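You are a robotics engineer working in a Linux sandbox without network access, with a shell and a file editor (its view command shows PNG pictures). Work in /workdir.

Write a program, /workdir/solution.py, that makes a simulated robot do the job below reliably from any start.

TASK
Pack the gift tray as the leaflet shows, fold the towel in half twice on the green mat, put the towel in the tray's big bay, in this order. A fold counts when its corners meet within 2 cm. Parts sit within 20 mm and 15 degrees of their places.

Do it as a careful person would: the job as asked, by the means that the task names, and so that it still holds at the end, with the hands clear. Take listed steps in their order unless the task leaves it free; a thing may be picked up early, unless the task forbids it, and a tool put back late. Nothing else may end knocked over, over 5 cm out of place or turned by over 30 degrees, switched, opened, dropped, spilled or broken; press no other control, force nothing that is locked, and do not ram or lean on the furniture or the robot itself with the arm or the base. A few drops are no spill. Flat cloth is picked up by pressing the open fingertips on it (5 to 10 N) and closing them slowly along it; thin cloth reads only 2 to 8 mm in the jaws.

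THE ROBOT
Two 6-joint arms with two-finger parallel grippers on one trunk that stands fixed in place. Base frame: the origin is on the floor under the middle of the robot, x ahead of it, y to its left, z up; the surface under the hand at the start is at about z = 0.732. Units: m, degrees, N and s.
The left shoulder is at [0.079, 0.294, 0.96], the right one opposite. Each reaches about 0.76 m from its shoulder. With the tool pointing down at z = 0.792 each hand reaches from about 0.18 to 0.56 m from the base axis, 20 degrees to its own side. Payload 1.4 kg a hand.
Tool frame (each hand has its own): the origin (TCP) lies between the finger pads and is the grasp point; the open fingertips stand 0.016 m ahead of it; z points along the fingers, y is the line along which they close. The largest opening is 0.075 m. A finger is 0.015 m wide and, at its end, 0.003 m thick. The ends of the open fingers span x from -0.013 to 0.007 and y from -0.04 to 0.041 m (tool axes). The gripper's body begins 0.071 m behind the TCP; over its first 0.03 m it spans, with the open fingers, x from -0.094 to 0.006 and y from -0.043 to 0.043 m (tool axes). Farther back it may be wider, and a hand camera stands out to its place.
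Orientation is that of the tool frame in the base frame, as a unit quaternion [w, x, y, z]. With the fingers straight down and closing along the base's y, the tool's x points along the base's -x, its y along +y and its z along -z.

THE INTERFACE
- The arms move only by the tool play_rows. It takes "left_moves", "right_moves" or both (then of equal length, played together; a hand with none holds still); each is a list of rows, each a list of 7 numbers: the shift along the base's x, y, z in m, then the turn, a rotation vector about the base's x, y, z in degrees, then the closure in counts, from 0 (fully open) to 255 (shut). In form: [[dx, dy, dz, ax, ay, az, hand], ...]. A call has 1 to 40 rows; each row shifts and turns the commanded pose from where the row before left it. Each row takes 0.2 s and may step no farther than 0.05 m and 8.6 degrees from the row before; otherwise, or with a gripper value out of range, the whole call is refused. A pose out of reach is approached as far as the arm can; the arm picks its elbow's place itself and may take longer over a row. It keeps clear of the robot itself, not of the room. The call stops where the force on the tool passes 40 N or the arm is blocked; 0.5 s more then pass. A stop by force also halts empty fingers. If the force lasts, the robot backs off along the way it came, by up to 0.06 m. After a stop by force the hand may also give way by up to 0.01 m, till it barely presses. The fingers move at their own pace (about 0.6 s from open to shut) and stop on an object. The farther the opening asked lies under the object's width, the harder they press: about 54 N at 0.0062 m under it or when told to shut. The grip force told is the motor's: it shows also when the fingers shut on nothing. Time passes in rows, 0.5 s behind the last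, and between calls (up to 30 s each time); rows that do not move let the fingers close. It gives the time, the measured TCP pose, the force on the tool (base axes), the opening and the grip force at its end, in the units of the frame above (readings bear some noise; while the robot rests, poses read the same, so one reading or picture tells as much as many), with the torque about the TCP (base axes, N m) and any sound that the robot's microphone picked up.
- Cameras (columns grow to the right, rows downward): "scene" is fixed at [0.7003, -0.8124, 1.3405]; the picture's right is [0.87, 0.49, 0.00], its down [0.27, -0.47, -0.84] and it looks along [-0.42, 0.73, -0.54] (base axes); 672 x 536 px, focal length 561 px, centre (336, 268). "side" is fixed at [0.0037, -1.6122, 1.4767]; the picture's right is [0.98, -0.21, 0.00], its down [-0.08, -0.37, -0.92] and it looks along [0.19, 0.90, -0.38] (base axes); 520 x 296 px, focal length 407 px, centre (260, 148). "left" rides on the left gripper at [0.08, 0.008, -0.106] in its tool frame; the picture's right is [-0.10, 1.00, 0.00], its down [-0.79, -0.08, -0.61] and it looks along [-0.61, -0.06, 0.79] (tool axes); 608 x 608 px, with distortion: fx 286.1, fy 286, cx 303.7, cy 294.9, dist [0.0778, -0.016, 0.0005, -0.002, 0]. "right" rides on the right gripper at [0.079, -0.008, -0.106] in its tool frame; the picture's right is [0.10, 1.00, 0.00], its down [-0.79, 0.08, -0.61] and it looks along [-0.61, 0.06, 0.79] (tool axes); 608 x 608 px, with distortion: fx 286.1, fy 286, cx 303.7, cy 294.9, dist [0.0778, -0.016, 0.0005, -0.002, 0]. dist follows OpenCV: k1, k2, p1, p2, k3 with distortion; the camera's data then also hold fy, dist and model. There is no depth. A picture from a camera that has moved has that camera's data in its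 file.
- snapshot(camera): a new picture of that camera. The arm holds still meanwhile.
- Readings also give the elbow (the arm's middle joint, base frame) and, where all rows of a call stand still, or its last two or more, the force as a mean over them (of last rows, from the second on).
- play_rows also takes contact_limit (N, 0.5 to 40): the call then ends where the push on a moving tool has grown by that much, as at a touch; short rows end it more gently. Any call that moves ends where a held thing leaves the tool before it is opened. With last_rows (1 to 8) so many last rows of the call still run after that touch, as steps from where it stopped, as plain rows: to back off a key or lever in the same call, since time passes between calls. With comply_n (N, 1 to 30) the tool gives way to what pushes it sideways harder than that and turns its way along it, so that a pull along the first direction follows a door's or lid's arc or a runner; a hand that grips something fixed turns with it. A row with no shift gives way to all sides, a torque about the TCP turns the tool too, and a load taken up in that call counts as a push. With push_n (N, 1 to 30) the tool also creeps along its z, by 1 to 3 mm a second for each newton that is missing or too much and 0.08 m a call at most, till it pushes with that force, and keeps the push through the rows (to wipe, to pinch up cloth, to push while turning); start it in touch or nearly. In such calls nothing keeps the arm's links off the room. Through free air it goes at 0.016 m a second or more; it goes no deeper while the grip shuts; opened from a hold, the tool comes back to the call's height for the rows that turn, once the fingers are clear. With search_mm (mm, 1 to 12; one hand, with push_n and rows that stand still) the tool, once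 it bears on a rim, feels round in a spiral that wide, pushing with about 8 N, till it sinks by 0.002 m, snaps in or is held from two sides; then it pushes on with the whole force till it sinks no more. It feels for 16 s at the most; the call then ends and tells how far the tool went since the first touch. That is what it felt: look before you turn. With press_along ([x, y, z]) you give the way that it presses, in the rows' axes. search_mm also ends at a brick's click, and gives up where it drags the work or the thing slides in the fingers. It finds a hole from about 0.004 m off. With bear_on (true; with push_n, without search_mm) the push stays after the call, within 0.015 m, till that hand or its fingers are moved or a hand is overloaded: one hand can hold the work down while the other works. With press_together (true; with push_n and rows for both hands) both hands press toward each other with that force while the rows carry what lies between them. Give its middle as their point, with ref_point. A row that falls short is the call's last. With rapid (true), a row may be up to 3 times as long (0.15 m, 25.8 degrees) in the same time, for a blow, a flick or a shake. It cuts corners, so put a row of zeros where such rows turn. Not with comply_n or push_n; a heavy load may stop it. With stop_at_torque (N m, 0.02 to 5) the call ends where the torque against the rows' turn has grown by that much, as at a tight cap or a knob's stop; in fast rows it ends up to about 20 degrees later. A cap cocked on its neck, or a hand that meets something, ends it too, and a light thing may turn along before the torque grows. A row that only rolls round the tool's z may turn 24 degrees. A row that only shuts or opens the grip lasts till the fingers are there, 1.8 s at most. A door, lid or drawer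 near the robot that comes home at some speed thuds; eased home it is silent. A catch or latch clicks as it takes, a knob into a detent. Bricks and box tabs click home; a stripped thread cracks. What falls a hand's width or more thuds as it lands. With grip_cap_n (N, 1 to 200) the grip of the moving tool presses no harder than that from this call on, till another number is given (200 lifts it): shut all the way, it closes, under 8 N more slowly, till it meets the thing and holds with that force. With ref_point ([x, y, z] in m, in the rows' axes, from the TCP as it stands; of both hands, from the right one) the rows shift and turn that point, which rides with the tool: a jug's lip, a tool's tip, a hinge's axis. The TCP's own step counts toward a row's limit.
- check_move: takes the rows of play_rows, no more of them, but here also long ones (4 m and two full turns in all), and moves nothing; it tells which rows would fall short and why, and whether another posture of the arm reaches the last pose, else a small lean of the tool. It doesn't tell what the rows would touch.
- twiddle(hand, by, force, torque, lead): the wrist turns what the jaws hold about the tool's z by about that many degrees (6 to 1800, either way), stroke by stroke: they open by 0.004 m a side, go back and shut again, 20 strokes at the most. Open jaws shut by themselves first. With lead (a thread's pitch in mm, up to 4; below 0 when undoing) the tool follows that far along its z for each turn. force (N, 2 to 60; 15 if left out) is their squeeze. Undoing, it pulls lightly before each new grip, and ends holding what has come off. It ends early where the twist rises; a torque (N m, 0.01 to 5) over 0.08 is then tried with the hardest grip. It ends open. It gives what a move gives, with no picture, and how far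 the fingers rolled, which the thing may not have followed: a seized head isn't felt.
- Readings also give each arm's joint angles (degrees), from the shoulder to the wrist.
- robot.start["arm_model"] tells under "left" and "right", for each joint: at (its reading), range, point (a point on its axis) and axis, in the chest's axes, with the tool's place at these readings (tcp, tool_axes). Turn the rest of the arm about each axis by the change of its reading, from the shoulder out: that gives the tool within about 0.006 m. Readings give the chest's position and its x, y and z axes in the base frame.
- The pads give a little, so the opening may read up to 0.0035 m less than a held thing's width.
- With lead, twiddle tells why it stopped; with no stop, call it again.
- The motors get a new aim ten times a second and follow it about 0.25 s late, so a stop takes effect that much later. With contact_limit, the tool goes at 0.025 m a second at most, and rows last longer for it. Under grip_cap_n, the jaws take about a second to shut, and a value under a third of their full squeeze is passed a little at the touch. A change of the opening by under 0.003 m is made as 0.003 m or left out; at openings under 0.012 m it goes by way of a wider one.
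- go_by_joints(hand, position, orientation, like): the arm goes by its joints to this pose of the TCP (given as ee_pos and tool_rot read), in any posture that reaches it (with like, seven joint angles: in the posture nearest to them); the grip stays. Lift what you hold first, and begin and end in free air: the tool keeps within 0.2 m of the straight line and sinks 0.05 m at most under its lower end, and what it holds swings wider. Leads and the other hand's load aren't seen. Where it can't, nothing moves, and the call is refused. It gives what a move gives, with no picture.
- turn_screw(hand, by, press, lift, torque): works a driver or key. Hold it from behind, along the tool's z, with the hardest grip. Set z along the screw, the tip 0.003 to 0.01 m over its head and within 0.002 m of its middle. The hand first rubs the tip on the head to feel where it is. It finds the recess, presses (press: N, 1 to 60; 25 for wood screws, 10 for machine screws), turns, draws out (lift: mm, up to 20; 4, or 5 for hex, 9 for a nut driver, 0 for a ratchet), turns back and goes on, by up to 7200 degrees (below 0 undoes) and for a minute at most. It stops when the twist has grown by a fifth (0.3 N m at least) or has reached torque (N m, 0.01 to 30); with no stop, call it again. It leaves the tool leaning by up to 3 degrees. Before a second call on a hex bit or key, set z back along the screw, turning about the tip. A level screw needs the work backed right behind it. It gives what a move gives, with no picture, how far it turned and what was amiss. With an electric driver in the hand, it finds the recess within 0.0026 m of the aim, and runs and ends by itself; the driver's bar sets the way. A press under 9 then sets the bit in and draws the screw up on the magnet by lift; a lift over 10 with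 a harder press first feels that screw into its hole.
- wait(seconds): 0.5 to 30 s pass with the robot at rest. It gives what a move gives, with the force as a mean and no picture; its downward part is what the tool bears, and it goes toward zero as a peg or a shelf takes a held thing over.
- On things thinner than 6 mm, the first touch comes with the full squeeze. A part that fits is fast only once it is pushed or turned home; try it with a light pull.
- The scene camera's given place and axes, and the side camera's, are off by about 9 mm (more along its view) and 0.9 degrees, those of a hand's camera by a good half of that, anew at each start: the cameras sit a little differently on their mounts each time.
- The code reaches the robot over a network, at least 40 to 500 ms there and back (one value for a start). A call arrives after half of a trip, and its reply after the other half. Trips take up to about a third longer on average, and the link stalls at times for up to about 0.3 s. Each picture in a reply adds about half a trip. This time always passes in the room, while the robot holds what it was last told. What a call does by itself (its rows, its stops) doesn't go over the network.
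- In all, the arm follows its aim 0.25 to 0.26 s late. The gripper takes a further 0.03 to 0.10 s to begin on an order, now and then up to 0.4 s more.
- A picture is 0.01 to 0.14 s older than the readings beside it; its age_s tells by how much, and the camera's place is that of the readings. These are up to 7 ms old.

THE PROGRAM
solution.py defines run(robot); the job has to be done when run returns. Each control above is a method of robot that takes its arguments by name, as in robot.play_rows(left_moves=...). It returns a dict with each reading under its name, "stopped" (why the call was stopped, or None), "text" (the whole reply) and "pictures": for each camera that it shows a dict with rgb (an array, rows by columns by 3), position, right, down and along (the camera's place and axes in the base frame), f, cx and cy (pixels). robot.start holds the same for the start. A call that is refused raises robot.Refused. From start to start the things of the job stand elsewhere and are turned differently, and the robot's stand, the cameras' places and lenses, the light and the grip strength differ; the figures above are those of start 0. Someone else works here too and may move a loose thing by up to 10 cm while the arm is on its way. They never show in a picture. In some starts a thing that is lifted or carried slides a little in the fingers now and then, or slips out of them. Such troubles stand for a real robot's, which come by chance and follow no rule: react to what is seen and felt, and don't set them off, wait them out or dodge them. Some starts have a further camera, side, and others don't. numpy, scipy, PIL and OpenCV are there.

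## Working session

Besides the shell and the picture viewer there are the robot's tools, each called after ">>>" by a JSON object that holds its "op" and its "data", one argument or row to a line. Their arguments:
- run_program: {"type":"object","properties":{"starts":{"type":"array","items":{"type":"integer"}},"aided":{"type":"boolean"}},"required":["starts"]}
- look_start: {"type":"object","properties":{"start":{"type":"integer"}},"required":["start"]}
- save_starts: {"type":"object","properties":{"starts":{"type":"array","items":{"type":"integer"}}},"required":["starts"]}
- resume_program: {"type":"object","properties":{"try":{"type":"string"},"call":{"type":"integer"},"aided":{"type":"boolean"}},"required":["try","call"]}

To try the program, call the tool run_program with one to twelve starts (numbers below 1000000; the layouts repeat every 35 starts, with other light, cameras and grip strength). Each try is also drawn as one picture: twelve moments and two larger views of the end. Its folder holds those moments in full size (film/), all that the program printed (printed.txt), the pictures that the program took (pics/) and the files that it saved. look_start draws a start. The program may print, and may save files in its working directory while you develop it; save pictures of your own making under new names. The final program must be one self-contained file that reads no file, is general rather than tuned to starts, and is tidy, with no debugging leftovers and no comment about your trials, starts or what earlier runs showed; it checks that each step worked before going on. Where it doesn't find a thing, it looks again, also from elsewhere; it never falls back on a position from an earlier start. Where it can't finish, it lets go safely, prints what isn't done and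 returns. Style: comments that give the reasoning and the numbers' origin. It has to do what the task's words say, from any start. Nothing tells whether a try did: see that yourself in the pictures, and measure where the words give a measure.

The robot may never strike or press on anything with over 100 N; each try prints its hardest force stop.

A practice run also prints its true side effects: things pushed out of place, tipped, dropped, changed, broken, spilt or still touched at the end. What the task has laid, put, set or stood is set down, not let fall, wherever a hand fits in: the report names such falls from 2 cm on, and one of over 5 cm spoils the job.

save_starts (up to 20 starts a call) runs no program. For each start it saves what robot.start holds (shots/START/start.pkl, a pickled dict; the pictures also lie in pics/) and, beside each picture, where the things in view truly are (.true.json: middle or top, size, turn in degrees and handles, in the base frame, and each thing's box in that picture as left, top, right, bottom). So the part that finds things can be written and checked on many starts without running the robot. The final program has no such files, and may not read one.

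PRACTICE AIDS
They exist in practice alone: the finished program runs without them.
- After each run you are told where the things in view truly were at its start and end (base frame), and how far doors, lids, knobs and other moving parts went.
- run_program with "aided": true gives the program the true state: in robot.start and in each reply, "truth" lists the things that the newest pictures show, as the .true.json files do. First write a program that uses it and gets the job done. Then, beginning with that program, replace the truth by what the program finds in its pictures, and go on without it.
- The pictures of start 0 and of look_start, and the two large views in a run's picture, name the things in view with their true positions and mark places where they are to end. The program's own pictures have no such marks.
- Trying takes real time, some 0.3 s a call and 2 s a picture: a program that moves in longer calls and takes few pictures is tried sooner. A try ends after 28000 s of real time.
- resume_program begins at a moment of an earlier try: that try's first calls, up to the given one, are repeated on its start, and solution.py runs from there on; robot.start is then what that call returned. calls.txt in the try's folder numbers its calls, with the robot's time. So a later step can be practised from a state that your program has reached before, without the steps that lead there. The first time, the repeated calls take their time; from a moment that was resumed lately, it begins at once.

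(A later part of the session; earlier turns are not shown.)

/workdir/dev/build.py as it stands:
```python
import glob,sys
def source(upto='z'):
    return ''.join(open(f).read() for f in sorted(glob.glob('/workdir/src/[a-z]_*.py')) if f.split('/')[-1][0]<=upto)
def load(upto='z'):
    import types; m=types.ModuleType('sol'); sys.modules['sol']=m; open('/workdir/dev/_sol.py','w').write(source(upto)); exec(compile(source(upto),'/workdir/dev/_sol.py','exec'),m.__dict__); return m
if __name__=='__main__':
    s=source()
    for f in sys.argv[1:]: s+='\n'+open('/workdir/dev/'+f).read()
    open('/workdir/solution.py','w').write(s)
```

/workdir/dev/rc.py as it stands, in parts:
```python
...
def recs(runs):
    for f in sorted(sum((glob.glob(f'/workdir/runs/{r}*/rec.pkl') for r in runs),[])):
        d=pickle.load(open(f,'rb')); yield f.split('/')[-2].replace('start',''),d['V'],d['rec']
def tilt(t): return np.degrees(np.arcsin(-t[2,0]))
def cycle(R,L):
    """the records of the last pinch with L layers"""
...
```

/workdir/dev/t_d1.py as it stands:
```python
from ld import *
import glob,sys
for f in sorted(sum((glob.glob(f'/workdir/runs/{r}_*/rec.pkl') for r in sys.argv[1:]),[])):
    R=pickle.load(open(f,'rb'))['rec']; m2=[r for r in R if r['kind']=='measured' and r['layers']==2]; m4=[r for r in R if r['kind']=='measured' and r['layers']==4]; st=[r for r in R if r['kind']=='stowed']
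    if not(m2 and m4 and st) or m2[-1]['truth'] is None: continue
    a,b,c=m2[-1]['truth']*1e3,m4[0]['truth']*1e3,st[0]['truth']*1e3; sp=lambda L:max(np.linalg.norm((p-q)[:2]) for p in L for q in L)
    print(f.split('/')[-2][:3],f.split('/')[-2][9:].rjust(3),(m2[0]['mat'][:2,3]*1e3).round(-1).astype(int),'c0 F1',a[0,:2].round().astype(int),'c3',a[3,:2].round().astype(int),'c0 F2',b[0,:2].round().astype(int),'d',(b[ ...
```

>>> {"op": "run_program", "data": {
  "starts": [2120,3501,3504,3513,3518,3519,3521,3532],
  "aided": true
}}

```text
start 2120: the program ran to its end; ended at 868 s after 381 calls; force stops 0; side effects: none; picture: runs/050_start2120/film.png
truly, at the start (base frame, m): blue left-foot slide middle [0.397, 0.309, 0.761], turned 87.0 degrees; blue right-foot slide middle [0.356, 0.19, 0.761], turned -92.0 degrees; soap bar middle [0.749, 0.242, 0.743], turned -20.0 degrees; nail brush middle [0.407, 0.39, 0.743], turned 1.0 degrees; bubble bath middle [0.552, 0.246, 0.766], turned -85.0 degrees; towel middle [0.445, -0.064, 0.735], its own corners [[0.32, -0.267, 0.735], [0.582, -0.251, 0.736], [0.564, 0.131, 0.735], [0.302, 0.115, 0.735]], 100% lying open; green mat top [0.445, -0.065, 0.732], turned -90.0 degrees; tray's big bay top [0.445, -0.4, 0.735], turned -90.0 degrees; leaflet middle [0.75, -0.166, 0.863], turned -96.0 degrees
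truly, at the end (base frame, m): blue left-foot slide middle [0.416, -0.541, 0.766], turned -92.0 degrees; blue right-foot slide middle [0.415, -0.621, 0.766], turned -89.0 degrees; soap bar middle [0.548, -0.526, 0.748], turned -92.0 degrees; nail brush middle [0.545, -0.598, 0.748], turned -90.0 degrees; bubble bath middle [0.549, -0.648, 0.771], turned 175.0 degrees; towel middle [0.445, -0.404, 0.748], its own corners [[0.532, -0.461, 0.738], [0.541, -0.461, 0.742], [0.545, -0.459, 0.748], [0.539, -0.457, 0.754]], 26% lying open; green mat top [0.445, -0.065, 0.732], turned -90.0 degrees; tray's big bay top [0.445, -0.4, 0.735], turned -90.0 degrees; gift tray middle [0.445, -0.49, 0.748], turned -90.0 degrees

start 3501: the program ran to its end; ended at 732 s after 403 calls; force stops 0; side effects: none; picture: runs/050_start3501/film.png
truly, at the start (base frame, m): blue left-foot slide middle [0.313, 0.315, 0.761], turned -104.0 degrees; blue right-foot slide middle [0.316, 0.193, 0.761], turned -96.0 degrees; soap bar middle [0.708, 0.071, 0.743], turned -62.0 degrees; nail brush middle [0.464, 0.221, 0.743], turned 149.0 degrees; bubble bath middle [0.557, 0.224, 0.766], turned -27.0 degrees; towel middle [0.395, -0.064, 0.735], its own corners [[0.27, -0.267, 0.735], [0.532, -0.251, 0.736], [0.514, 0.131, 0.735], [0.252, 0.115, 0.735]], 100% lying open; green mat top [0.395, -0.065, 0.732], turned -90.0 degrees; tray's big bay top [0.395, -0.4, 0.735], turned -90.0 degrees; leaflet middle [0.718, -0.291, 0.863], turned -101.0 degrees; gift tray middle [0.395, -0.49, 0.748], turned -90.0 degrees
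truly, at the end (base frame, m): blue left-foot slide middle [0.365, -0.538, 0.766], turned -90.0 degrees; blue right-foot slide middle [0.368, -0.621, 0.766], turned -89.0 degrees; soap bar middle [0.499, -0.526, 0.748], turned -94.0 degrees; nail brush middle [0.495, -0.597, 0.748], turned 90.0 degrees; bubble bath middle [0.499, -0.646, 0.771], turned -152.0 degrees; towel middle [0.393, -0.405, 0.748], its own corners [[0.483, -0.461, 0.738], [0.49, -0.457, 0.742], [0.493, -0.457, 0.748], [0.488, -0.463, 0.758]], 25% lying open; green mat top [0.395, -0.065, 0.732], turned -90.0 degrees; tray's big bay top [0.395, -0.399, 0.735], turned -90.0 degrees; gift tray middle [0.395, -0.489, 0.748], turned -90.0 degrees

start 3504: the program ran to its end; ended at 821 s after 383 calls; force stops 0; side effects: none; picture: runs/050_start3504/film.png
truly, at the start (base frame, m): blue left-foot slide middle [0.392, 0.329, 0.761], turned 77.0 degrees; blue right-foot slide middle [0.318, 0.208, 0.761], turned -89.0 degrees; soap bar middle [0.667, 0.294, 0.743], turned -77.0 degrees; nail brush middle [0.513, 0.198, 0.743], turned 87.0 degrees; bubble bath middle [0.663, 0.132, 0.766], turned -45.0 degrees; towel middle [0.395, -0.064, 0.735], its own corners [[0.27, -0.267, 0.735], [0.532, -0.251, 0.736], [0.514, 0.131, 0.735], [0.252, 0.115, 0.735]], 100% lying open; green mat top [0.395, -0.065, 0.732], turned -90.0 degrees; tray's big bay top [0.395, -0.4, 0.735], turned -90.0 degrees; gift tray middle [0.395, -0.49, 0.748], turned -90.0 degrees
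truly, at the end (base frame, m): blue left-foot slide middle [0.367, -0.541, 0.766], turned -91.0 degrees; blue right-foot slide middle [0.366, -0.624, 0.766], turned -92.0 degrees; soap bar middle [0.498, -0.537, 0.748], turned -91.0 degrees; nail brush middle [0.493, -0.598, 0.748], turned -91.0 degrees; bubble bath middle [0.498, -0.649, 0.771], turned -161.0 degrees; towel middle [0.393, -0.41, 0.748], its own corners [[0.488, -0.46, 0.738], [0.495, -0.464, 0.744], [0.492, -0.458, 0.749], [0.485, -0.463, 0.758]], 26% lying open; green mat top [0.395, -0.065, 0.732], turned -90.0 degrees; tray's big bay top [0.394, -0.4, 0.735], turned -90.0 degrees; gift tray middle [0.394, -0.49, 0.748], turned -90.0 degrees

start 3513: the program ran to its end; ended at 805 s after 406 calls; force stops 0; side effects: none; picture: runs/050_start3513/film.png
truly, at the start (base frame, m): blue left-foot slide middle [0.348, 0.428, 0.761], turned 99.0 degrees; blue right-foot slide middle [0.445, 0.277, 0.761], turned 92.0 degrees; soap bar middle [0.665, 0.28, 0.743], turned 174.0 degrees; nail brush middle [0.561, 0.407, 0.743], turned 43.0 degrees; bubble bath middle [0.644, 0.413, 0.766], turned -140.0 degrees; towel middle [0.445, -0.014, 0.735], its own corners [[0.32, -0.217, 0.735], [0.582, -0.201, 0.736], [0.564, 0.181, 0.735], [0.302, 0.165, 0.735]], 100% lying open; green mat top [0.445, -0.015, 0.732], turned -90.0 degrees; tray's big bay top [0.445, -0.35, 0.735], turned -90.0 degrees; gift tray middle [0.445, -0.44, 0.748], turned -90.0 degrees; leaflet middle [0.747, -0.189, 0.863], turned -85.0 degrees
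truly, at the end (base frame, m): blue left-foot slide middle [0.415, -0.491, 0.766], turned -90.0 degrees; blue right-foot slide middle [0.415, -0.572, 0.766], turned -90.0 degrees; soap bar middle [0.549, -0.477, 0.748], turned 88.0 degrees; nail brush middle [0.545, -0.549, 0.748], turned -91.0 degrees; bubble bath middle [0.551, -0.598, 0.771], turned 110.0 degrees; towel middle [0.448, -0.35, 0.748], its own corners [[0.537, -0.404, 0.738], [0.543, -0.406, 0.743], [0.547, -0.406, 0.748], [0.538, -0.415, 0.756]], 27% lying open; green mat top [0.445, -0.015, 0.732], turned -90.0 degrees; tray's big bay top [0.445, -0.35, 0.735], turned -90.0 degrees; gift tray middle [0.445, -0.44, 0.748], turned -90.0 degrees; small grey right-foot slide middle [0.505, -0.717, 0.761], turned 93.0 degrees

start 3518: the program ran to its end; ended at 684 s after 381 calls; force stops 0; side effects: none; picture: runs/050_start3518/film.png
truly, at the start (base frame, m): blue left-foot slide middle [0.394, 0.346, 0.761], turned 86.0 degrees; blue right-foot slide middle [0.356, 0.216, 0.761], turned -96.0 degrees; soap bar middle [0.546, 0.339, 0.743], turned -1.0 degrees; nail brush middle [0.614, 0.243, 0.743], turned -143.0 degrees; bubble bath middle [0.521, 0.237, 0.766], turned -169.0 degrees; towel middle [0.445, -0.064, 0.735], its own corners [[0.32, -0.267, 0.735], [0.582, -0.251, 0.736], [0.564, 0.131, 0.735], [0.302, 0.115, 0.735]], 100% lying open; green mat top [0.445, -0.065, 0.732], turned -90.0 degrees; tray's big bay top [0.445, -0.4, 0.735], turned -90.0 degrees; gift tray middle [0.445, -0.49, 0.748], turned -90.0 degrees; leaflet middle [0.765, -0.185, 0.863], turned -89.0 degrees
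truly, at the end (base frame, m): blue left-foot slide middle [0.419, -0.54, 0.766], turned -92.0 degrees; blue right-foot slide middle [0.419, -0.625, 0.766], turned -92.0 degrees; soap bar middle [0.548, -0.528, 0.748], turned -92.0 degrees; nail brush middle [0.546, -0.597, 0.748], turned 91.0 degrees; bubble bath middle [0.55, -0.65, 0.771], turned 87.0 degrees; towel middle [0.444, -0.405, 0.748], its own corners [[0.54, -0.456, 0.738], [0.548, -0.455, 0.743], [0.544, -0.449, 0.749], [0.537, -0.458, 0.755]], 26% lying open; green mat top [0.445, -0.065, 0.732], turned -90.0 degrees; tray's big bay top [0.445, -0.399, 0.735], turned -90.0 degrees; gift tray middle [0.445, -0.489, 0.748], turned -90.0 degrees

start 3519: the program ran to its end; ended at 732 s after 388 calls; force stops 0; side effects: none; picture: runs/050_start3519/film.png
truly, at the start (base frame, m): blue left-foot slide middle [0.429, 0.401, 0.761], turned 87.0 degrees; blue right-foot slide middle [0.43, 0.294, 0.761], turned -91.0 degrees; soap bar middle [0.607, 0.363, 0.743], turned -97.0 degrees; nail brush middle [0.734, 0.46, 0.743], turned 3.0 degrees; bubble bath middle [0.485, 0.495, 0.766], turned 53.0 degrees; towel middle [0.495, 0.036, 0.735], its own corners [[0.37, -0.167, 0.735], [0.632, -0.151, 0.736], [0.614, 0.231, 0.735], [0.352, 0.215, 0.735]], 100% lying open; green mat top [0.495, 0.035, 0.732], turned -90.0 degrees; tray's big bay top [0.495, -0.3, 0.735], turned -90.0 degrees
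truly, at the end (base frame, m): blue left-foot slide middle [0.464, -0.44, 0.766], turned -91.0 degrees; blue right-foot slide middle [0.465, -0.523, 0.766], turned -92.0 degrees; soap bar middle [0.598, -0.426, 0.748], turned -95.0 degrees; nail brush middle [0.592, -0.497, 0.748], turned -90.0 degrees; bubble bath middle [0.595, -0.55, 0.771], turned -131.0 degrees; towel middle [0.491, -0.304, 0.748], its own corners [[0.582, -0.36, 0.738], [0.59, -0.358, 0.743], [0.592, -0.351, 0.749], [0.586, -0.362, 0.758]], 26% lying open; green mat top [0.495, 0.035, 0.732], turned -90.0 degrees; tray's big bay top [0.495, -0.3, 0.735], turned -90.0 degrees; gift tray middle [0.495, -0.39, 0.748], turned -90.0 degrees; small grey right-foot slide middle [0.555, -0.667, 0.761], turned 93.0 degrees

start 3521: the program ran to its end; ended at 829 s after 432 calls; force stops 0; side effects: none; picture: runs/050_start3521/film.png
truly, at the start (base frame, m): blue left-foot slide middle [0.415, 0.349, 0.761], turned 88.0 degrees; blue right-foot slide middle [0.435, 0.25, 0.761], turned -92.0 degrees; soap bar middle [0.756, 0.206, 0.743], turned -59.0 degrees; nail brush middle [0.648, 0.307, 0.743], turned 73.0 degrees; bubble bath middle [0.357, 0.434, 0.766], turned 175.0 degrees; towel middle [0.495, -0.014, 0.735], its own corners [[0.37, -0.217, 0.735], [0.632, -0.201, 0.736], [0.614, 0.181, 0.735], [0.352, 0.165, 0.735]], 100% lying open; green mat top [0.495, -0.015, 0.732], turned -90.0 degrees; tray's big bay top [0.495, -0.35, 0.735], turned -90.0 degrees
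truly, at the end (base frame, m): blue left-foot slide middle [0.461, -0.488, 0.766], turned -91.0 degrees; blue right-foot slide middle [0.458, -0.57, 0.766], turned -90.0 degrees; soap bar middle [0.594, -0.477, 0.748], turned -98.0 degrees; nail brush middle [0.592, -0.546, 0.748], turned 87.0 degrees; bubble bath middle [0.595, -0.599, 0.771], turned -24.0 degrees; towel middle [0.496, -0.352, 0.748], its own corners [[0.584, -0.41, 0.738], [0.595, -0.405, 0.742], [0.591, -0.404, 0.749], [0.591, -0.412, 0.755]], 26% lying open; green mat top [0.495, -0.015, 0.732], turned -90.0 degrees; tray's big bay top [0.491, -0.348, 0.735], turned -91.0 degrees; gift tray middle [0.49, -0.438, 0.748], turned -91.0 degrees

start 3532: the program ran to its end; ended at 676 s after 392 calls; force stops 0; side effects: none; picture: runs/050_start3532/film.png
truly, at the start (base frame, m): blue left-foot slide middle [0.323, 0.39, 0.761], turned 100.0 degrees; blue right-foot slide middle [0.396, 0.255, 0.761], turned -96.0 degrees; soap bar middle [0.681, 0.143, 0.743], turned 19.0 degrees; nail brush middle [0.55, 0.306, 0.743], turned 166.0 degrees; bubble bath middle [0.514, 0.416, 0.766], turned 179.0 degrees; towel middle [0.395, -0.014, 0.735], its own corners [[0.27, -0.217, 0.735], [0.532, -0.201, 0.736], [0.514, 0.181, 0.735], [0.252, 0.165, 0.735]], 100% lying open; green mat top [0.395, -0.015, 0.732], turned -90.0 degrees; tray's big bay top [0.395, -0.35, 0.735], turned -90.0 degrees
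truly, at the end (base frame, m): blue left-foot slide middle [0.364, -0.491, 0.766], turned -91.0 degrees; blue right-foot slide middle [0.367, -0.573, 0.766], turned -91.0 degrees; soap bar middle [0.499, -0.48, 0.748], turned -92.0 degrees; nail brush middle [0.494, -0.551, 0.748], turned 89.0 degrees; bubble bath middle [0.498, -0.599, 0.771], turned 64.0 degrees; towel middle [0.392, -0.356, 0.748], its own corners [[0.478, -0.415, 0.738], [0.486, -0.413, 0.742], [0.489, -0.414, 0.747], [0.483, -0.417, 0.755]], 27% lying open; green mat top [0.395, -0.015, 0.732], turned -90.0 degrees; tray's big bay top [0.395, -0.35, 0.735], turned -90.0 degrees; gift tray middle [0.395, -0.44, 0.748], turned -90.0 degrees; small grey right-foot slide middle [0.455, -0.717, 0.761], turned 93.0 degrees; leaflet middle [0.667, -0.337, 0.863], turned -91.0 degrees
```

```bash
cd /workdir/dev; python3 t_d1.py 050; for d in ../runs/050_*; do echo $(basename $d) $(grep -h "^F1\|^F2\|^FS" $d/out.txt | tr '\n' ' ') ; grep -h "^!\|FAILED\|LOSE\|SLID\|TUG\|PLAN NONE" $d/out.txt | cut -c1-110 | sed 's/^/     /'; done
```

```text
050 2120 [440 -70] c0 F1 [ -95 -197] c3 [-94 186] c0 F2 [-132  -14] d [[-3, -1], [0, -9], [10, -4]] 13 -> 13 yaw 2 2 1
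050 3501 [390 -70] c0 F1 [ -77 -204] c3 [-96 178] c0 F2 [-115  -11] d [[1, -3], [0, -8], [-2, -4]] 8 -> 11 yaw 4 -2 1
050 3504 [400 -70] c0 F1 [ -75 -202] c3 [-93 180] c0 F2 [-117  -23] d [[-4, -2], [0, -3], [2, 2]] 7 -> 10 yaw 2 -2 1
050 3513 [440 -20] c0 F1 [ -92 -200] c3 [-104  183] c0 F2 [-122  -38] d [[-4, 2], [-1, -3], [-6, 2]] 7 -> 13 yaw 3 3 1
050 3518 [450 -60] c0 F1 [ -87 -193] c3 [-92 188] c0 F2 [-126   -7] d [[0, -2], [3, -5], [-2, -1]] 6 -> 11 yaw -0 -2 1
050 3519 [500  40] c0 F1 [-103 -199] c3 [-112  183] c0 F2 [-141  -32] d [[1, -3], [8, -10], [-2, -1]] 13 -> 13 yaw 2 -2 1
050 3521 [500 -10] c0 F1 [ -99 -198] c3 [-111  182] c0 F2 [-128   -4] d [[4, -7], [6, -7], [-2, -12]] 12 -> 12 yaw 2 2 1
050 3532 [390 -10] c0 F1 [-110 -197] c3 [-115  184] c0 F2 [-136  -61] d [[-1, -1], [0, -5], [2, -2]] 5 -> 11 yaw 2 -2 1
050_start2120 F1 [-3. -1.] [-12. -15.] F2 [[-3, -1], [0, -9], [10, -4]] 13 FS [[9, 0], [13, 2], [7, 4]] 13
     SLID right slide (439,-71,767|-2 t1) err [ 1 -3  0] yaw -2 truetilt 1 q0.74 s0.96 w 0.0313
050_start3501 F1 [ 1. -3.] [ 3. -9.] F2 [[1, -3], [0, -8], [-2, -4]] 8 FS [[7, 4], [10, 4], [5, -2]] 11
     LOSE left slide [0.312 0.312 0.76 ]
     FAILED approach left slide
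     SLID left slide (397,-68,763|-1 t2) err [ 5  0 -7] yaw -2 truetilt 1 q0.98 s0.95 w 0.0316
     SLID left slide (356,-539,790|1 t2) err [ 2 -1 -5] yaw 0 truetilt 1 q0.94 s0.94 w 0.0316
     SLID right slide (398,-16,774|-1 t0) err [ 0  2 -6] yaw 0 truetilt 1 q1.02 s0.96 w 0.0331
     SLID right slide (394,-23,758|-4 t3) err [  5  -2 -10] yaw -2 truetilt 1 q0.98 s0.98 w 0.0316
     SLID right slide (358,-624,820|0 t2) err [ 1 -3 -6] yaw -1 truetilt 3 q0.87 s0.94 w 0.0316
     LOSE soap [ 0.39  -0.073  0.75 ]
050_start3504 F1 [-5. -4.] [ -4. -12.] F2 [[-4, -2], [0, -3], [2, 2]] 7 FS [[7, -4], [4, 2], [-3, -3]] 10
050_start3513 F1 [-5. 3.] [ 2. -9.] F2 [[-4, 2], [-1, -3], [-6, 2]] 7 FS [[6, -2], [10, -2], [1, -11]] 13
     PLAN NONE left slide
     TUG left slide ('left', array([ 0.039 , -0.0225,  0.    ]))
     LOSE left slide [0.387 0.41  0.76 ]
     LOSE brush [0.557 0.409 0.742]
     FAILED approach left slide
     SLID bottle (540,-591,797|-90 t1) err [-1  0  2] yaw -0 truetilt 1 q0.91 s0.96 w 0.0304
050_start3518 F1 [-1. -3.] [ 5. -10.] F2 [[0, -2], [3, -5], [-2, -1]] 6 FS [[8, 1], [4, 7], [-3, -2]] 11
     SLID right slide (442,-64,767|-2 t4) err [ 1  0 -2] yaw 0 truetilt 1 q0.70 s0.95 w 0.0321
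050_start3519 F1 [ 1. -3.] [ 7. -10.] F2 [[1, -3], [8, -10], [-2, -1]] 13 FS [[8, 2], [10, 9], [4, -2]] 13
     LOSE left slide [0.43  0.409 0.76 ]
     FAILED approach left slide
050_start3521 F1 [ 5. -8.] [ 7. -15.] F2 [[4, -7], [6, -7], [-2, -12]] 12 FS [[11, 5], [7, 6], [7, -2]] 12
     SLID right slide (506,-9,776|0 t4) err [ 2  0 -4] yaw 0 truetilt 0 q0.79 s0.95 w 0.0322
     SLID right slide (493,-16,762|-2 t2) err [ 3 -4 -5] yaw -2 truetilt 1 q0.70 s0.97 w 0.0319
     SLID right slide (469,-567,814|-0 t4) err [ 0 -3 -2] yaw -0 truetilt 3 q0.85 s0.91 w 0.0317
     PLAN NONE soap
     TUG soap ('left', array([-0.0275,  0.0476,  0.    ]))
     LOSE soap [0.725 0.257 0.743]
     LOSE soap [ 0.605 -0.475  0.748]
     FAILED approach soap
050_start3532 F1 [-1. 0.] [ -3. -12.] F2 [[-1, -1], [0, -5], [2, -2]] 5 FS [[8, 2], [11, 1], [5, -2]] 11
     LOSE right slide [0.39 0.26 0.76]
     FAILED approach right slide
```

```bash
cd /workdir/dev; cat > t_d2.py <<'E'
from rc import *
rows=[]
for name,V,R in recs(sys.argv[1:]):
    a,b,c=cycle(R,1),cycle(R,2),cycle(R,4)
    if not(a and b and c) or a['after']['truth'] is None: continue
    A,B,C=(x['after']['truth']*1e3 for x in(a,b,c)); drawn=[r for r in R if r['kind']=='drawn' and r['layers']==1]
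    dr=(drawn[-1]['frame'][0,3]-a['measured']['frame'][0,3])*1e3 if drawn else 0
    row=np.r_[dr,tilt(a['pinched']['planned']['left']),tilt(a['pinched']['planned']['right']),(A[1]-A[0])[:2],(A[2]-A[3])[:2],(B[1:]-B[0])[:,:2].ravel(),(C[1:]-C[0])[:,:2].ravel()]
    rows.append(row); print(name.ljust(9),' '.join('%4d'%v+(' |' if k in(2,6,12) else '') for k,v in enumerate(row.round())))
A=np.array(rows)
for n,m in(('drawn',A[:,0]>5),('not',A[:,0]<=5)):
    for f in(np.mean,np.std): print(n.ljust(9),' '.join('%4.0f'%v+(' |' if k in(2,6,12) else '') for k,v in enumerate(f(A[m],0))))
E
python3 t_d2.py 046 050; echo; python3 t_d2.py 045
```

```text
046_57       0    8   20 |   -3   -2    1   -9 |   -3   -1   -6   -6   -5   -2 |    7   -2   11   -3    4   -7
046_58       0   32   44 |    3  -11    1  -14 |    2   -8    1   -8   -1   -5 |   10    5    6    7    0    3
046_62       0    8   32 |   -2   -7    4  -10 |   -1   -4   -1   -5   -4   -2 |    9    3    9    3    5   -1
046_63       0   28   36 |   -1   -4    2   -8 |   -1   -2    0   -5   -2   -1 |   10    4   11    2    3    0
046_65       0   20   32 |    1   -1    1  -10 |    0   -1    0   -6   -3   -1 |    8    3   14    3    6   -4
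046_69      10    8  -12 |   -3   -2    5   -8 |   -4   -2   -7   -4   -8    1 |    8   -1    7   -5    0  -11
046_70      49    8    8 |   -2   -1   -1  -12 |   -2   -1   -1    1   -1    8 |    9    3    5    5   -3   -3
046_73      40    8    8 |   -1   -3   -8  -12 |   -1   -2   -1   -4    7   -3 |    8    3    5    1    1    3
046_78      40    8    8 |    0   -3    8  -12 |    2   -3    6   -2   -1    7 |    8    7    1    9  -10   -6
046_81      19    8    8 |    1   -5    2  -10 |    0   -4   -3   -3   -3    2 |   11    7    8    5    2    1
050_2120    29   28   28 |   -3   -1  -12  -15 |   -3   -1    0   -9   10   -4 |    9    0   13    2    7    4
050_3501    40   12    8 |    1   -3    3   -9 |    1   -3    0   -8   -2   -4 |    7    4   10    4    5   -2
050_3504    39   24    8 |   -5   -4   -4  -12 |   -4   -2    0   -3    2    2 |    7   -4    4    2   -3   -3
050_3513    29   28   28 |   -5    3    2   -9 |   -4    2   -1   -3   -6    2 |    6   -2   10   -2    1  -11
050_3518    40   32   32 |   -1   -3    5  -10 |    0   -2    3   -5   -2   -1 |    8    1    4    7   -3   -2
050_3519    20   40   44 |    1   -3    7  -10 |    1   -3    8  -10   -2   -1 |    8    2   10    9    4   -2
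050_3521    20   44   44 |    5   -8    7  -15 |    4   -7    6   -7   -2  -12 |   11    5    7    6    7   -2
050_3532    10    8   32 |   -1    0   -3  -12 |   -1   -1    0   -5    2   -2 |    8    2   11    1    5   -2
drawn       30   20   19 |   -1   -3    1  -11 |   -1   -2    1   -5   -0   -0 |    8    2    7    3    1   -3
drawn       12   13   16 |    3    2    6    2 |    2    2    4    3    5    5 |    1    3    3    4    5    4
not          0   19   33 |   -0   -5    2  -10 |   -1   -3   -1   -6   -3   -2 |    9    3   10    2    4   -2
not          0   10    8 |    2    4    1    2 |    2    3    2    1    1    1 |    1    2    3    3    2    3

045_44       0    8    8 |   -3   -2   -6  -15 |   -4   -1   -5    4    0    2 |   12    4    5    0    3    1
045_48       0   28   32 |   -3   -5   -4  -10 |   -4   -4   -4    0    1   -1 |   10    1    4    3   -1    1
045_49       0   24   28 |    0   -4    0  -14 |   -2   -4   -2   -2   -3    0 |    8    2    4    2   -1   -1
045_53       0   40   32 |   -3   -6   -6  -14 |   -1   -5    1   -3    8   -3 |   11    2   10    8    4   11
045_54       0   40   44 |    3    0    2  -10 |    2    0    1   -3   -2    1 |    8    3   10    4    5    0
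045_55       0   20   28 |   -3   -5   -2  -13 |   -5   -4   -6    1   -4    6 |   11    0    2   -4   -6   -5
045_56       0   44   44 |    2   -7  -12  -13 |    1   -4   -3   -2    7    7 |    9    1    9   -3    2    7
045_60       0   32   32 |   -2   -3    3  -14 |   -1   -2    1    0   -3    3 |    9    4    5    7   -2   -1
045_61       0   24   28 |    0   -6    4  -11 |   -1   -5   -1   -3   -5   -2 |    9    5    6    5    0   -5
045_74       0   24    8 |   -7   -4  -15  -12 |   -8   -3   -5   -4    7    0 |   11   -1    8    0    1    5
drawn      nan  nan  nan |  nan  nan  nan  nan |  nan  nan  nan  nan  nan  nan |  nan  nan  nan  nan  nan  nan
drawn      nan  nan  nan |  nan  nan  nan  nan |  nan  nan  nan  nan  nan  nan |  nan  nan  nan  nan  nan  nan
not          0   28   28 |   -2   -4   -4  -13 |   -2   -3   -2   -1    1    1 |   10    2    6    2    0    1
not          0   10   12 |    3    2    6    2 |    3    2    3    2    5    3 |    1    2    3    4    3    5
numpy/_core/fromnumeric.py:3860: RuntimeWarning: Mean of empty slice.
  return _methods._mean(a, axis=axis, dtype=dtype,
numpy/_core/_methods.py:136: RuntimeWarning: invalid value encountered in divide
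  ret = um.true_divide(
numpy/_core/_methods.py:222: RuntimeWarning: Degrees of freedom <= 0 for slice
  ret = _var(a, axis=axis, dtype=dtype, out=out, ddof=ddof,
numpy/_core/_methods.py:180: RuntimeWarning: invalid value encountered in divide
  arrmean = um.true_divide(arrmean, div, out=arrmean,
numpy/_core/_methods.py:211: RuntimeWarning: invalid value encountered in divide
  ret = um.true_divide(
```

```bash
cd /workdir; grep -v "^#" runs/050_start3521/out.txt | grep -n "" | sed -n '/right slide (469/,/PLAN brush/p' | cut -c1-170; grep -n "force\|stopp\|blocked" runs/050_start3521/out.txt | head
```

```text
32:SLID right slide (469,-567,814|-0 t4) err [ 0 -3 -2] yaw -0 truetilt 3 q0.85 s0.91 w 0.0317
33:INHAND right slide (471,-571,787|0 t0) err [ 1 -2  0] yaw -1 truetilt 1 q0.86 s0.91 w 0.0317
34:RECHECK right slide True (472,-571,735|0 t0) err [ 4 -1 -1] yaw 0 truetilt 0 q0.93 s0.98 
35:INSPECTED right slide (471,-572,735|0 t0) err [ 3 -2 -1] yaw -0 truetilt 0 True
36:PLAN NONE soap
37:TUG soap ('left', array([-0.0275,  0.0476,  0.    ]))
38:RECHECK soap True (752,210,730|121 t0) err [-6  0  0] yaw -0 truetilt 0 q0.92 s1.00 
39:LOSE soap [0.725 0.257 0.743]
40:EXAMINED soap True [0.728 0.253 0.743]
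41:SEARCHED soap (728,253,730|112 t0) err [0 1 0] yaw 0 truetilt 0 4s
42:PLAN soap left c16.8 tilt48 pin [ 0.  7. 20.] hd-90 w60 o75 goal (498,-12,736|80 t0) 0.4s
43:RECHECK soap True (725,252,730|112 t0) err [-3  1  0] yaw -1 truetilt 0 q0.93 s1.00 
44:RECHECK soap True (726,252,730|112 t0) err [-2  0  0] yaw 0 truetilt 0 q0.96 s1.00 
45:INHAND soap (718,254,752|113 t2) err [-3  0 -3] yaw 0 truetilt 2 q0.82 s0.92 w 0.0593
46:INHAND soap (501,-8,780|80 t0) err [-3  0 -2] yaw 0 truetilt 0 q0.30 s0.93 w 0.0593
47:RECHECK soap True (502,-13,736|80 t0) err [0 1 0] yaw -0 truetilt 0 q0.77 s1.00 
48:PLAN soap right c3.6 tilt26 pin [-0.  0. 20.] hd-90 w60 o75 goal (602,-483,735|90 t0) 0.5s
49:RECHECK soap True (503,-15,736|79 t0) err [ 1 -1  0] yaw -1 truetilt 0 q0.70 s1.00 
50:RECHECK soap True (503,-14,736|79 t0) err [1 0 0] yaw -1 truetilt 0 q0.76 s1.00 
51:INHAND soap (498,-15,762|80 t1) err [ 0  1 -2] yaw 0 truetilt 1 q0.80 s0.93 w 0.0593
52:INHAND soap (603,-478,792|90 t1) err [ 1 -1  2] yaw 0 truetilt 4 q0.70 s0.96 w 0.059
53:RECHECK soap True (605,-482,735|90 t0) err [2 0 0] yaw -0 truetilt 0 q0.91 s0.78 
54:INSPECTED soap (605,-482,735|90 t0) err [2 0 0] yaw -0 truetilt 0 True
55:PLAN brush left c14.6 tilt29 pin [ 0.  0. 11.] hd-90 w59 o75 goal (498,-12,736|80 t0) 0.8s
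531:#413 t788.3 (1611+45.0) 18  r [0.4062, 0.0127, 0.7595] [36 52 82 33 82 33] F [-0.6, -0.4, 1.5] w 0.0218 3.5 stopped in row 13 (right hand): the held thing left the tool; the commanded pose is now the measured one 
```

```bash
cd /workdir; grep -v "^#" runs/050_start3521/out.txt | sed -n '55,140p' | cut -c1-170; sed -n 520,540p runs/050_start3521/out.txt | cut -c1-230
```

```text
PLAN brush left c14.6 tilt29 pin [ 0.  0. 11.] hd-90 w59 o75 goal (498,-12,736|80 t0) 0.8s
RECHECK brush True (648,311,730|73 t0) err [-1  1 -1] yaw -1 truetilt 0 q0.93 s1.00 
RECHECK brush True (648,311,730|73 t0) err [-2  1 -1] yaw -1 truetilt 0 q0.90 s1.00 
INHAND brush (644,310,758|72 t1) err [-2 -1 -1] yaw -0 truetilt 1 q0.87 s0.96 w 0.0588
INHAND brush (498,-11,774|80 t0) err [-1  0  0] yaw -0 truetilt 0 q0.90 s0.94 w 0.0588
RECHECK brush True (500,-12,736|79 t0) err [ 0  0 -1] yaw -1 truetilt 0 q0.81 s1.00 
PLAN brush right c9.5 tilt26 pin [ 0. 11. 11.] hd-90 w59 o75 goal (602,-551,735|90 t0) 0.8s
RECHECK brush True (500,-13,736|80 t0) err [ 0 -1 -1] yaw -0 truetilt 0 q0.79 s1.00 
RECHECK brush True (501,-12,736|81 t0) err [ 1  0 -1] yaw 1 truetilt 0 q0.79 s1.00 
INHAND brush (497,-13,767|81 t1) err [-1  1 -3] yaw 1 truetilt 1 q0.83 s0.98 w 0.059
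INHAND brush (604,-548,791|90 t0) err [ 2 -1 -4] yaw 1 truetilt 0 q0.85 s0.98 w 0.059
RECHECK brush True (597,-546,735|88 t0) err [ 1 -3 -1] yaw 0 truetilt 0 q0.55 s0.51 
INSPECTED brush (597,-546,735|88 t0) err [ 1 -3 -1] yaw 0 truetilt 0 True
PLAN bottle left c10.0 tilt36 pin [ 0.  0. 45.] hd75 w30 o50 goal (498,-12,736|-120 t0) 1.7s
RECHECK bottle True (357,437,730|20 t0) err [0 0 0] yaw -0 truetilt 0 q0.71 s1.00 
RECHECK bottle True (358,437,730|20 t0) err [0 0 0] yaw -0 truetilt 0 q0.73 s1.00 
INHAND bottle (352,435,762|20 t1) err [-2  0 -2] yaw -0 truetilt 1 q0.75 s0.97 w 0.0305
INHAND bottle (499,-7,775|-119 t1) err [-1 -1 -2] yaw -0 truetilt 1 q0.79 s0.98 w 0.0305
RECHECK bottle True (497,-13,736|-120 t0) err [-1 -1  0] yaw -0 truetilt 0 q0.88 s0.94 
PLAN bottle right c3.2 tilt39 pin [ 0. -0. 45.] hd150 w30 o50 goal (602,-598,735|-180 t0) 0.6s
RECHECK bottle True (499,-14,736|-120 t0) err [ 2 -2  0] yaw -0 truetilt 0 q0.95 s1.00 
RECHECK bottle True (499,-13,736|-120 t0) err [ 2 -1  0] yaw 0 truetilt 0 q0.94 s1.00 
INHAND bottle (492,-15,762|-120 t1) err [-1  2 -3] yaw 0 truetilt 2 q0.92 s0.97 w 0.0307
INHAND bottle (606,-591,792|-180 t1) err [ 2 -1 -2] yaw 0 truetilt 1 q0.77 s0.97 w 0.0307
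RECHECK bottle True (600,-595,735|-180 t0) err [0 1 0] yaw -0 truetilt 0 q0.82 s0.90 
INSPECTED bottle (601,-596,735|-180 t0) err [ 1 -1  0] yaw -0 truetilt 0 True
RECHECK left slide True (467,-486,735|-1 t0) err [ 2 -1 -1] yaw 0 truetilt 0 q0.96 s1.00 
RECHECK right slide True (465,-570,735|0 t0) err [ 3 -2 -1] yaw -0 truetilt 0 q0.96 s0.95 
RECHECK soap True (601,-475,735|80 t0) err [ 3 -2  0] yaw -3 truetilt 0 q0.84 s0.50 
PLAN soap right c20.4 tilt21 pin [ 0. 14. 20.] hd-78 w65 o74 goal (602,-481,735|90 t0) 2.2s
RECHECK soap True (604,-475,735|83 t0) err [ 6 -2  0] yaw 1 truetilt 0 q0.90 s0.83 
RECHECK soap True (605,-475,735|83 t0) err [ 7 -2  0] yaw 1 truetilt 0 q0.95 s0.74 
LOSE soap [ 0.605 -0.475  0.748]
FAILED approach soap
EXAMINED soap True [ 0.604 -0.475  0.748]
SEARCHED soap (604,-476,735|82 t0) err [ 6 -1  0] yaw -0 truetilt 0 6s
RECHECK left slide True (471,-484,735|-1 t0) err [ 6  1 -1] yaw 0 truetilt 0 q0.94 s1.00 
RECHECK right slide True (469,-568,735|0 t0) err [ 7  0 -1] yaw -0 truetilt 0 q0.90 s1.00 
RECHECK soap True (606,-473,735|81 t0) err [8 2 0] yaw -1 truetilt 0 q0.84 s0.74 
RECHECK brush True (602,-543,735|88 t0) err [ 6  1 -1] yaw 0 truetilt 0 q0.82 s1.00 
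RECHECK bottle True (606,-597,735|-180 t0) err [ 7 -1  0] yaw 0 truetilt 0 q0.81 s0.97 
MEASURED 1 [2. 3.] 2.0 [[-126.3, -200.1], [-143.7, 181.5], [138.8, -183.8], [123.0, 196.3]]
TOWEL m1 [[-125, -202, 3], [137, -186, 4], [119, 196, 3], [-143, 180, 3]] c1-c0 [262, 16] c2-c3 [262, 16] c2-c0 [244, 398] c3-c0 [-18, 382]
pinch_pose right [131.4, -148.2, 4.7] z [ 0.23  0.66 -0.72] y [-0.91  0.4   0.07] 30
pinch_pose left [117.2, 162.0, 4.7] z [ 0.11 -0.69 -0.72] y [ 0.97  0.23 -0.07] 15
PINCH 1 [0.0024, 0.0053] {'right': np.float64(36.4), 'left': np.float64(34.4)} corners [[138.9, -183.6], [122.9, 196.6]]
DRAWN 1 [([131.6, -148.0], [149.9, -147.3]), ([117.3, 162.2], [134.0, 162.6])]
landing_pose right [-100.8, -166.5, 10.7] z [ 0.15  0.25 -0.96] y [-0.84 -0.48 -0.26] 
landing_pose left [-115.3, 149.8, 10.7] z [ 0.22 -0.19 -0.96] y [ 0.95 -0.18  0.26] 
MEASURED 2 [-42.  -7.] 2.0 [[-98.2, -208.6], [-111.7, 180.7], [29.2, -190.7], [16.7, 187.6]]
TOWEL m2 [[-99, -198, 3], [-94, -206, 15], [-104, 167, 13], [-111, 182, 3]] c1-c0 [5, -8] c2-c3 [7, -15] c2-c0 [-5, 365] c3-c0 [-12, 380]
TOWEL  [[-99, -198, 3], [-94, -206, 15], [-104, 167, 13], [-111, 182, 3]] c1-c0 [5, -8] c2-c3 [7, -15] c2-c0 [-5, 365] c3-c0 [-12, 380]
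F1 [ 5. -8.] [  7. -15.]
pinch_pose left [-68.2, 166.9, 4.7] z [ 0.14 -0.14 -0.98] y [-0.02  0.99 -0.14] 0
PINCH 2 [0.0067] {'left': np.float64(43.4)} corners [[-111.7, 180.6]]
DRAWN 2 [([-68.2, 166.9], [-105.6, 348.3])]
landing_pose left [-91.1, 15.7, 14.0] z [ 0.12  0.26 -0.96] y [-0.07  0.96  0.26] 
MEASURED 4 [-67.  83.] 2.0 [[-132.4, -15.0], [-135.0, 176.1], [-2.8, -17.5], [-4.8, 179.7]]
TOWEL m4 [[-128, -4, 3], [-124, -11, 8], [-122, -11, 14], [-130, -16, 24]] c1-c0 [4, -7] c2-c3 [8, 5] c2-c0 [6, -7] c3-c0 [-2, -12]
TOWEL  [[-128, -4, 3], [-124, -11, 8], [-122, -11, 14], [-130, -16, 24]] c1-c0 [4, -7] c2-c3 [8, 5] c2-c0 [6, -7] c3-c0 [-2, -12]
F2 [[4, -7], [6, -7], [-2, -12]] 12
pinch_pose right [-90.5, 15.7, 8.0] z [ 0.13  0.18 -0.97] y [-0.06  0.98  0.18] 0
hanging_pose  [-92.6, 76.7, 75.3] z [ 0.08  0.09 -0.99] y [-0.05  1.    0.09] 
hanging_pose  [-92.6, 76.7, 205.3] z [ 0.07  0.34 -0.94] y [-0.07  0.94  0.34] 
PINCH 4 [0.0122] {'right': np.float64(43.3)} corners [[-132.5, -15.0]]
hanging_pose  [-92.4, -332.3, 203.3] z [-0.    0.09 -1.  ] y [-1. -0.  0.] 
hanging_pose  [-92.4, -332.3, 148.3] z [-0.    0.09 -1.  ] y [-1. -0.  0.] 
hanging_pose  [32.6, -358.1, 31.3] z [-0.09  0.09 -0.99] y [-1.   -0.01  0.09] 
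TOWEL  [[89, -395, 6], [100, -390, 10], [96, -389, 17], [96, -397, 23]] c1-c0 [11, 5] c2-c3 [0, 8] c2-c0 [7, 6] c3-c0 [7, -2]
FS [[11, 5], [7, 6], [7, -2]] 12
RSS 786
PARTS left slide [-4.  4.] -1 right slide [-7.  8.] 0 soap [-3.  5.] -98 brush [-5.  3.] 87 bottle [-2.  3.] -24
pinch_pose right [-90.5, 15.7, 8.0] z [ 0.13  0.18 -0.97] y [-0.06  0.98  0.18] 0
hanging_pose  [-92.6, 76.7, 75.3] z [ 0.08  0.09 -0.99] y [-0.05  1.    0.09] 
hanging_pose  [-92.6, 76.7, 205.3] z [ 0.07  0.34 -0.94] y [-0.07  0.94  0.34] 
#405 t772.4 (1568+5.0) 12  l [0.2905, 0.3068, 0.9698] [ -1  -3 110  69  90  -1] F [2.1, -0.9, 0.8] w 0.0749 0.0  
#406 t776.0 (1574+4.0) 15  r [0.401, -0.003, 0.8104] [36 46 80 44 86 34] F [-4.1, -2.0, -1.0] w 0.0749 0.2  
#407 snap right idx 106 (1.6)
#408 t777.1 (1579+1.9) 2  r [0.401, -0.003, 0.8105] [36 46 80 44 86 34] F [-2.2, -1.8, 0.3] w 0.0749 0.1  
#409 t778.9 (1581+4.1) 6  r [0.4059, -0.002, 0.7667] [36 51 81 38 85 34] F [-1.4, -0.4, 0.4] w 0.0749 0.0  
#410 t780.0 (1585+5.5) 3  r [0.4051, -0.0029, 0.7644] [36 51 81 37 85 34] F [0.3, 0.8, 0.0] w 0.0749 0.0  
#411 t781.2 (1591+8.1) 3  r [0.405, -0.0033, 0.758] [36 52 82 36 85 33] F [-5.6, -3.5, 1.6] w 0.0749 0.1  
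#412 t782.8 (1599+11.8) 5 {'push_n': 7, 'press_along': [0, 0, -1]} r [0.4044, -0.0032, 0.7559] [36 52 82 36 85 33] F [-2.1, 0.7, 5.8] w 0.0749 0.1  
#413 t788.3 (1611+45.0) 18  r [0.4062, 0.0127, 0.7595] [36 52 82 33 82 33] F [-0.6, -0.4, 1.5] w 0.0218 3.5 stopped in row 13 (right hand): the held thing left the tool; the commanded pose is now the measured one 
#414 t791.9 (1656+45.1) 5 {'push_n': 7, 'press_along': [0, 0, -1]} r [0.4101, 0.017, 0.7573] [36 52 82 31 81 33] F [-1.7, -1.5, 8.5] w 0.0122 39.2  
#415 t793.2 (1701+14.7) 4  r [0.4104, 0.0157, 0.7597] [36 52 81 32 81 33] F [0.8, 2.1, 2.0] w 0.0125 39.5  
#416 t794.6 (1716+16.8) 4  r [0.4078, 0.0104, 0.7672] [36 51 81 34 82 33] F [0.8, 1.0, -1.3] w 0.0122 39.1  
PINCH 4 [0.0122] {'right': np.float64(43.3)} corners [[-132.5, -15.0]]
#417 snap right idx 107 (2.3)
#418 t797.7 (1735+27.8) 12  r [0.4045, 0.0552, 0.831] [42 62 44 69 89 40] F [-2.0, -3.4, -0.4] w 0.012 37.9  
#419 snap right idx 108 (2.1)
#420 t801.3 (1765+24.3) 14  r [0.4015, 0.0469, 0.9436] [38 49 44 74 78 37] F [-0.7, 0.8, -1.8] w 0.012 37.2  
hanging_pose  [-92.4, -332.3, 203.3] z [-0.    0.09 -1.  ] y [-1. -0.  0.] 
```

```bash
cd /workdir; python3 dev/build.py; python3 -c "import solution"; awk 'length>120' solution.py | wc -l; wc -l solution.py; rm -rf src_051; cp -r src src_051; grep -n -i "truth\|aided\|open(" solution.py | head; md5sum solution.py
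```

```text
0
2653 solution.py
dc09152820b1e04a51efcee6a98f3df5  solution.py
```

```bash
cd /workdir; grep -n -i -E "\b(trial|trials|run [0-9]|start [0-9]|starts|practice|debug|TODO|earlier|tries|pickle|imwrite|savez|np\.save|\.load\()" solution.py | head -30; grep -n "print(" solution.py | head -40; sed -n 1,60p solution.py
```

```text
451:    starts, ends = [], []
458:            starts += [a + (b - a) * (k + 0.4) / count for k in range(count)]
463:        a, b = (view.pixels_of(carry(to_camera, points)) for points in (starts, ends))
1384:    On a level screen a shift of the part just shifts its silhouette, so one correlation tries all
1532:        trial = copy.deepcopy(calibration)
1533:        trial.reset(Calibration.TRAY, rough_tray([view]), np.diag([20, 20, 4]) ** 2)
1534:        trial.refine([view], COARSE_TO_FINE)
1535:        settled = np.diag(trial.covariance)[Calibration.TRAY].max() < 10 ** 2      # one edge alone leaves it at 20 mm
1536:        if settled and tray_misfit(view, trial.place(Calibration.TRAY)) < 0.05 and gap(before, trial.tray)[0] < 0.12:
1537:            calibration.state, calibration.covariance = trial.state, trial.covariance
1834:        best, tries = Plan(np.inf, hand, None, None, None), 0
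1837:            if costs[:, column].min() >= best.cost or tries > 40:
1842:                tries += totals.min() < best.cost
2458:    def draw(self, starts):
2471:                for hand, start in starts.items()}
2477:            starts, runs = tools, {hand: runs[hand] + [tool] for hand, tool in tools.items()}
2482:        return starts
2486:        arms, starts, skew = self.arms, {}, {}
2488:            starts[hand], skew[hand] = self.pinch_pose(hand, outward, along, skews)
2489:        holds = self.pinch(outward, corners, starts)
2492:        starts = self.draw(starts)
2495:        ends = {hand: self.landing_pose(hand, outward, along, starts[hand], skew[hand], height)
2508:            shifts[hand] = (landing + self.direction(bias(hand, starts[hand])) - fingertips(ends[hand])) * (1, 1, 0)
2510:            arms.move({hand: hop(arms.tool(hand), starts[hand], 0.02) for hand in corners}, pace=0.4)
2511:            self.let_go(starts)
2651:        print(f"Stopped because {trouble}. Not done: {', '.join(name for name, _ in steps)}.")
"""Pack the bath-set gift tray, fold the towel twice and lay it in the tray's big bay.

The readings put a hand up to some degrees off, so the program first calibrates both arms and
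their cameras on the mat and the tray, and then plans in true coordinates (m, degrees).
"""
import collections
import contextlib
import copy
import functools
import itertools
import math

import cv2
import numpy as np
from scipy import ndimage, spatial

HANDS = ("left", "right")
UP = np.array([0.0, 0.0, 1.0])

# Sizes of the things of the job. Heights are above the floor.
TABLE_Z = 0.730
MAT_Z = 0.732
MAT_HALF = np.array([0.160, 0.210])
TRAY_HALF = np.array([0.135, 0.185])
TRAY_TOP_Z = 0.766
TRAY_FLOOR_Z = 0.735


class Trouble(Exception):
    """A step of the job could not be done."""


# ---------------------------------------------------------------------------------------------
# Poses and kinematics
# ---------------------------------------------------------------------------------------------

def rotation(vector):
    return cv2.Rodrigues(np.radians(np.asarray(vector, float)))[0]


def rotation_vector(matrix):
    return np.degrees(cv2.Rodrigues(np.ascontiguousarray(matrix))[0].ravel())


def rot_x(angle):
    c, s = math.cos(math.radians(angle)), math.sin(math.radians(angle))
    return np.array([[1, 0, 0], [0, c, -s], [0, s, c]])


def rot_y(angle):
    c, s = math.cos(math.radians(angle)), math.sin(math.radians(angle))
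    return np.array([[c, 0, s], [0, 1, 0], [-s, 0, c]])


def rot_z(angle):
    c, s = math.cos(math.radians(angle)), math.sin(math.radians(angle))
    return np.array([[c, -s, 0], [s, c, 0], [0, 0, 1]])


def unit(vector):
```

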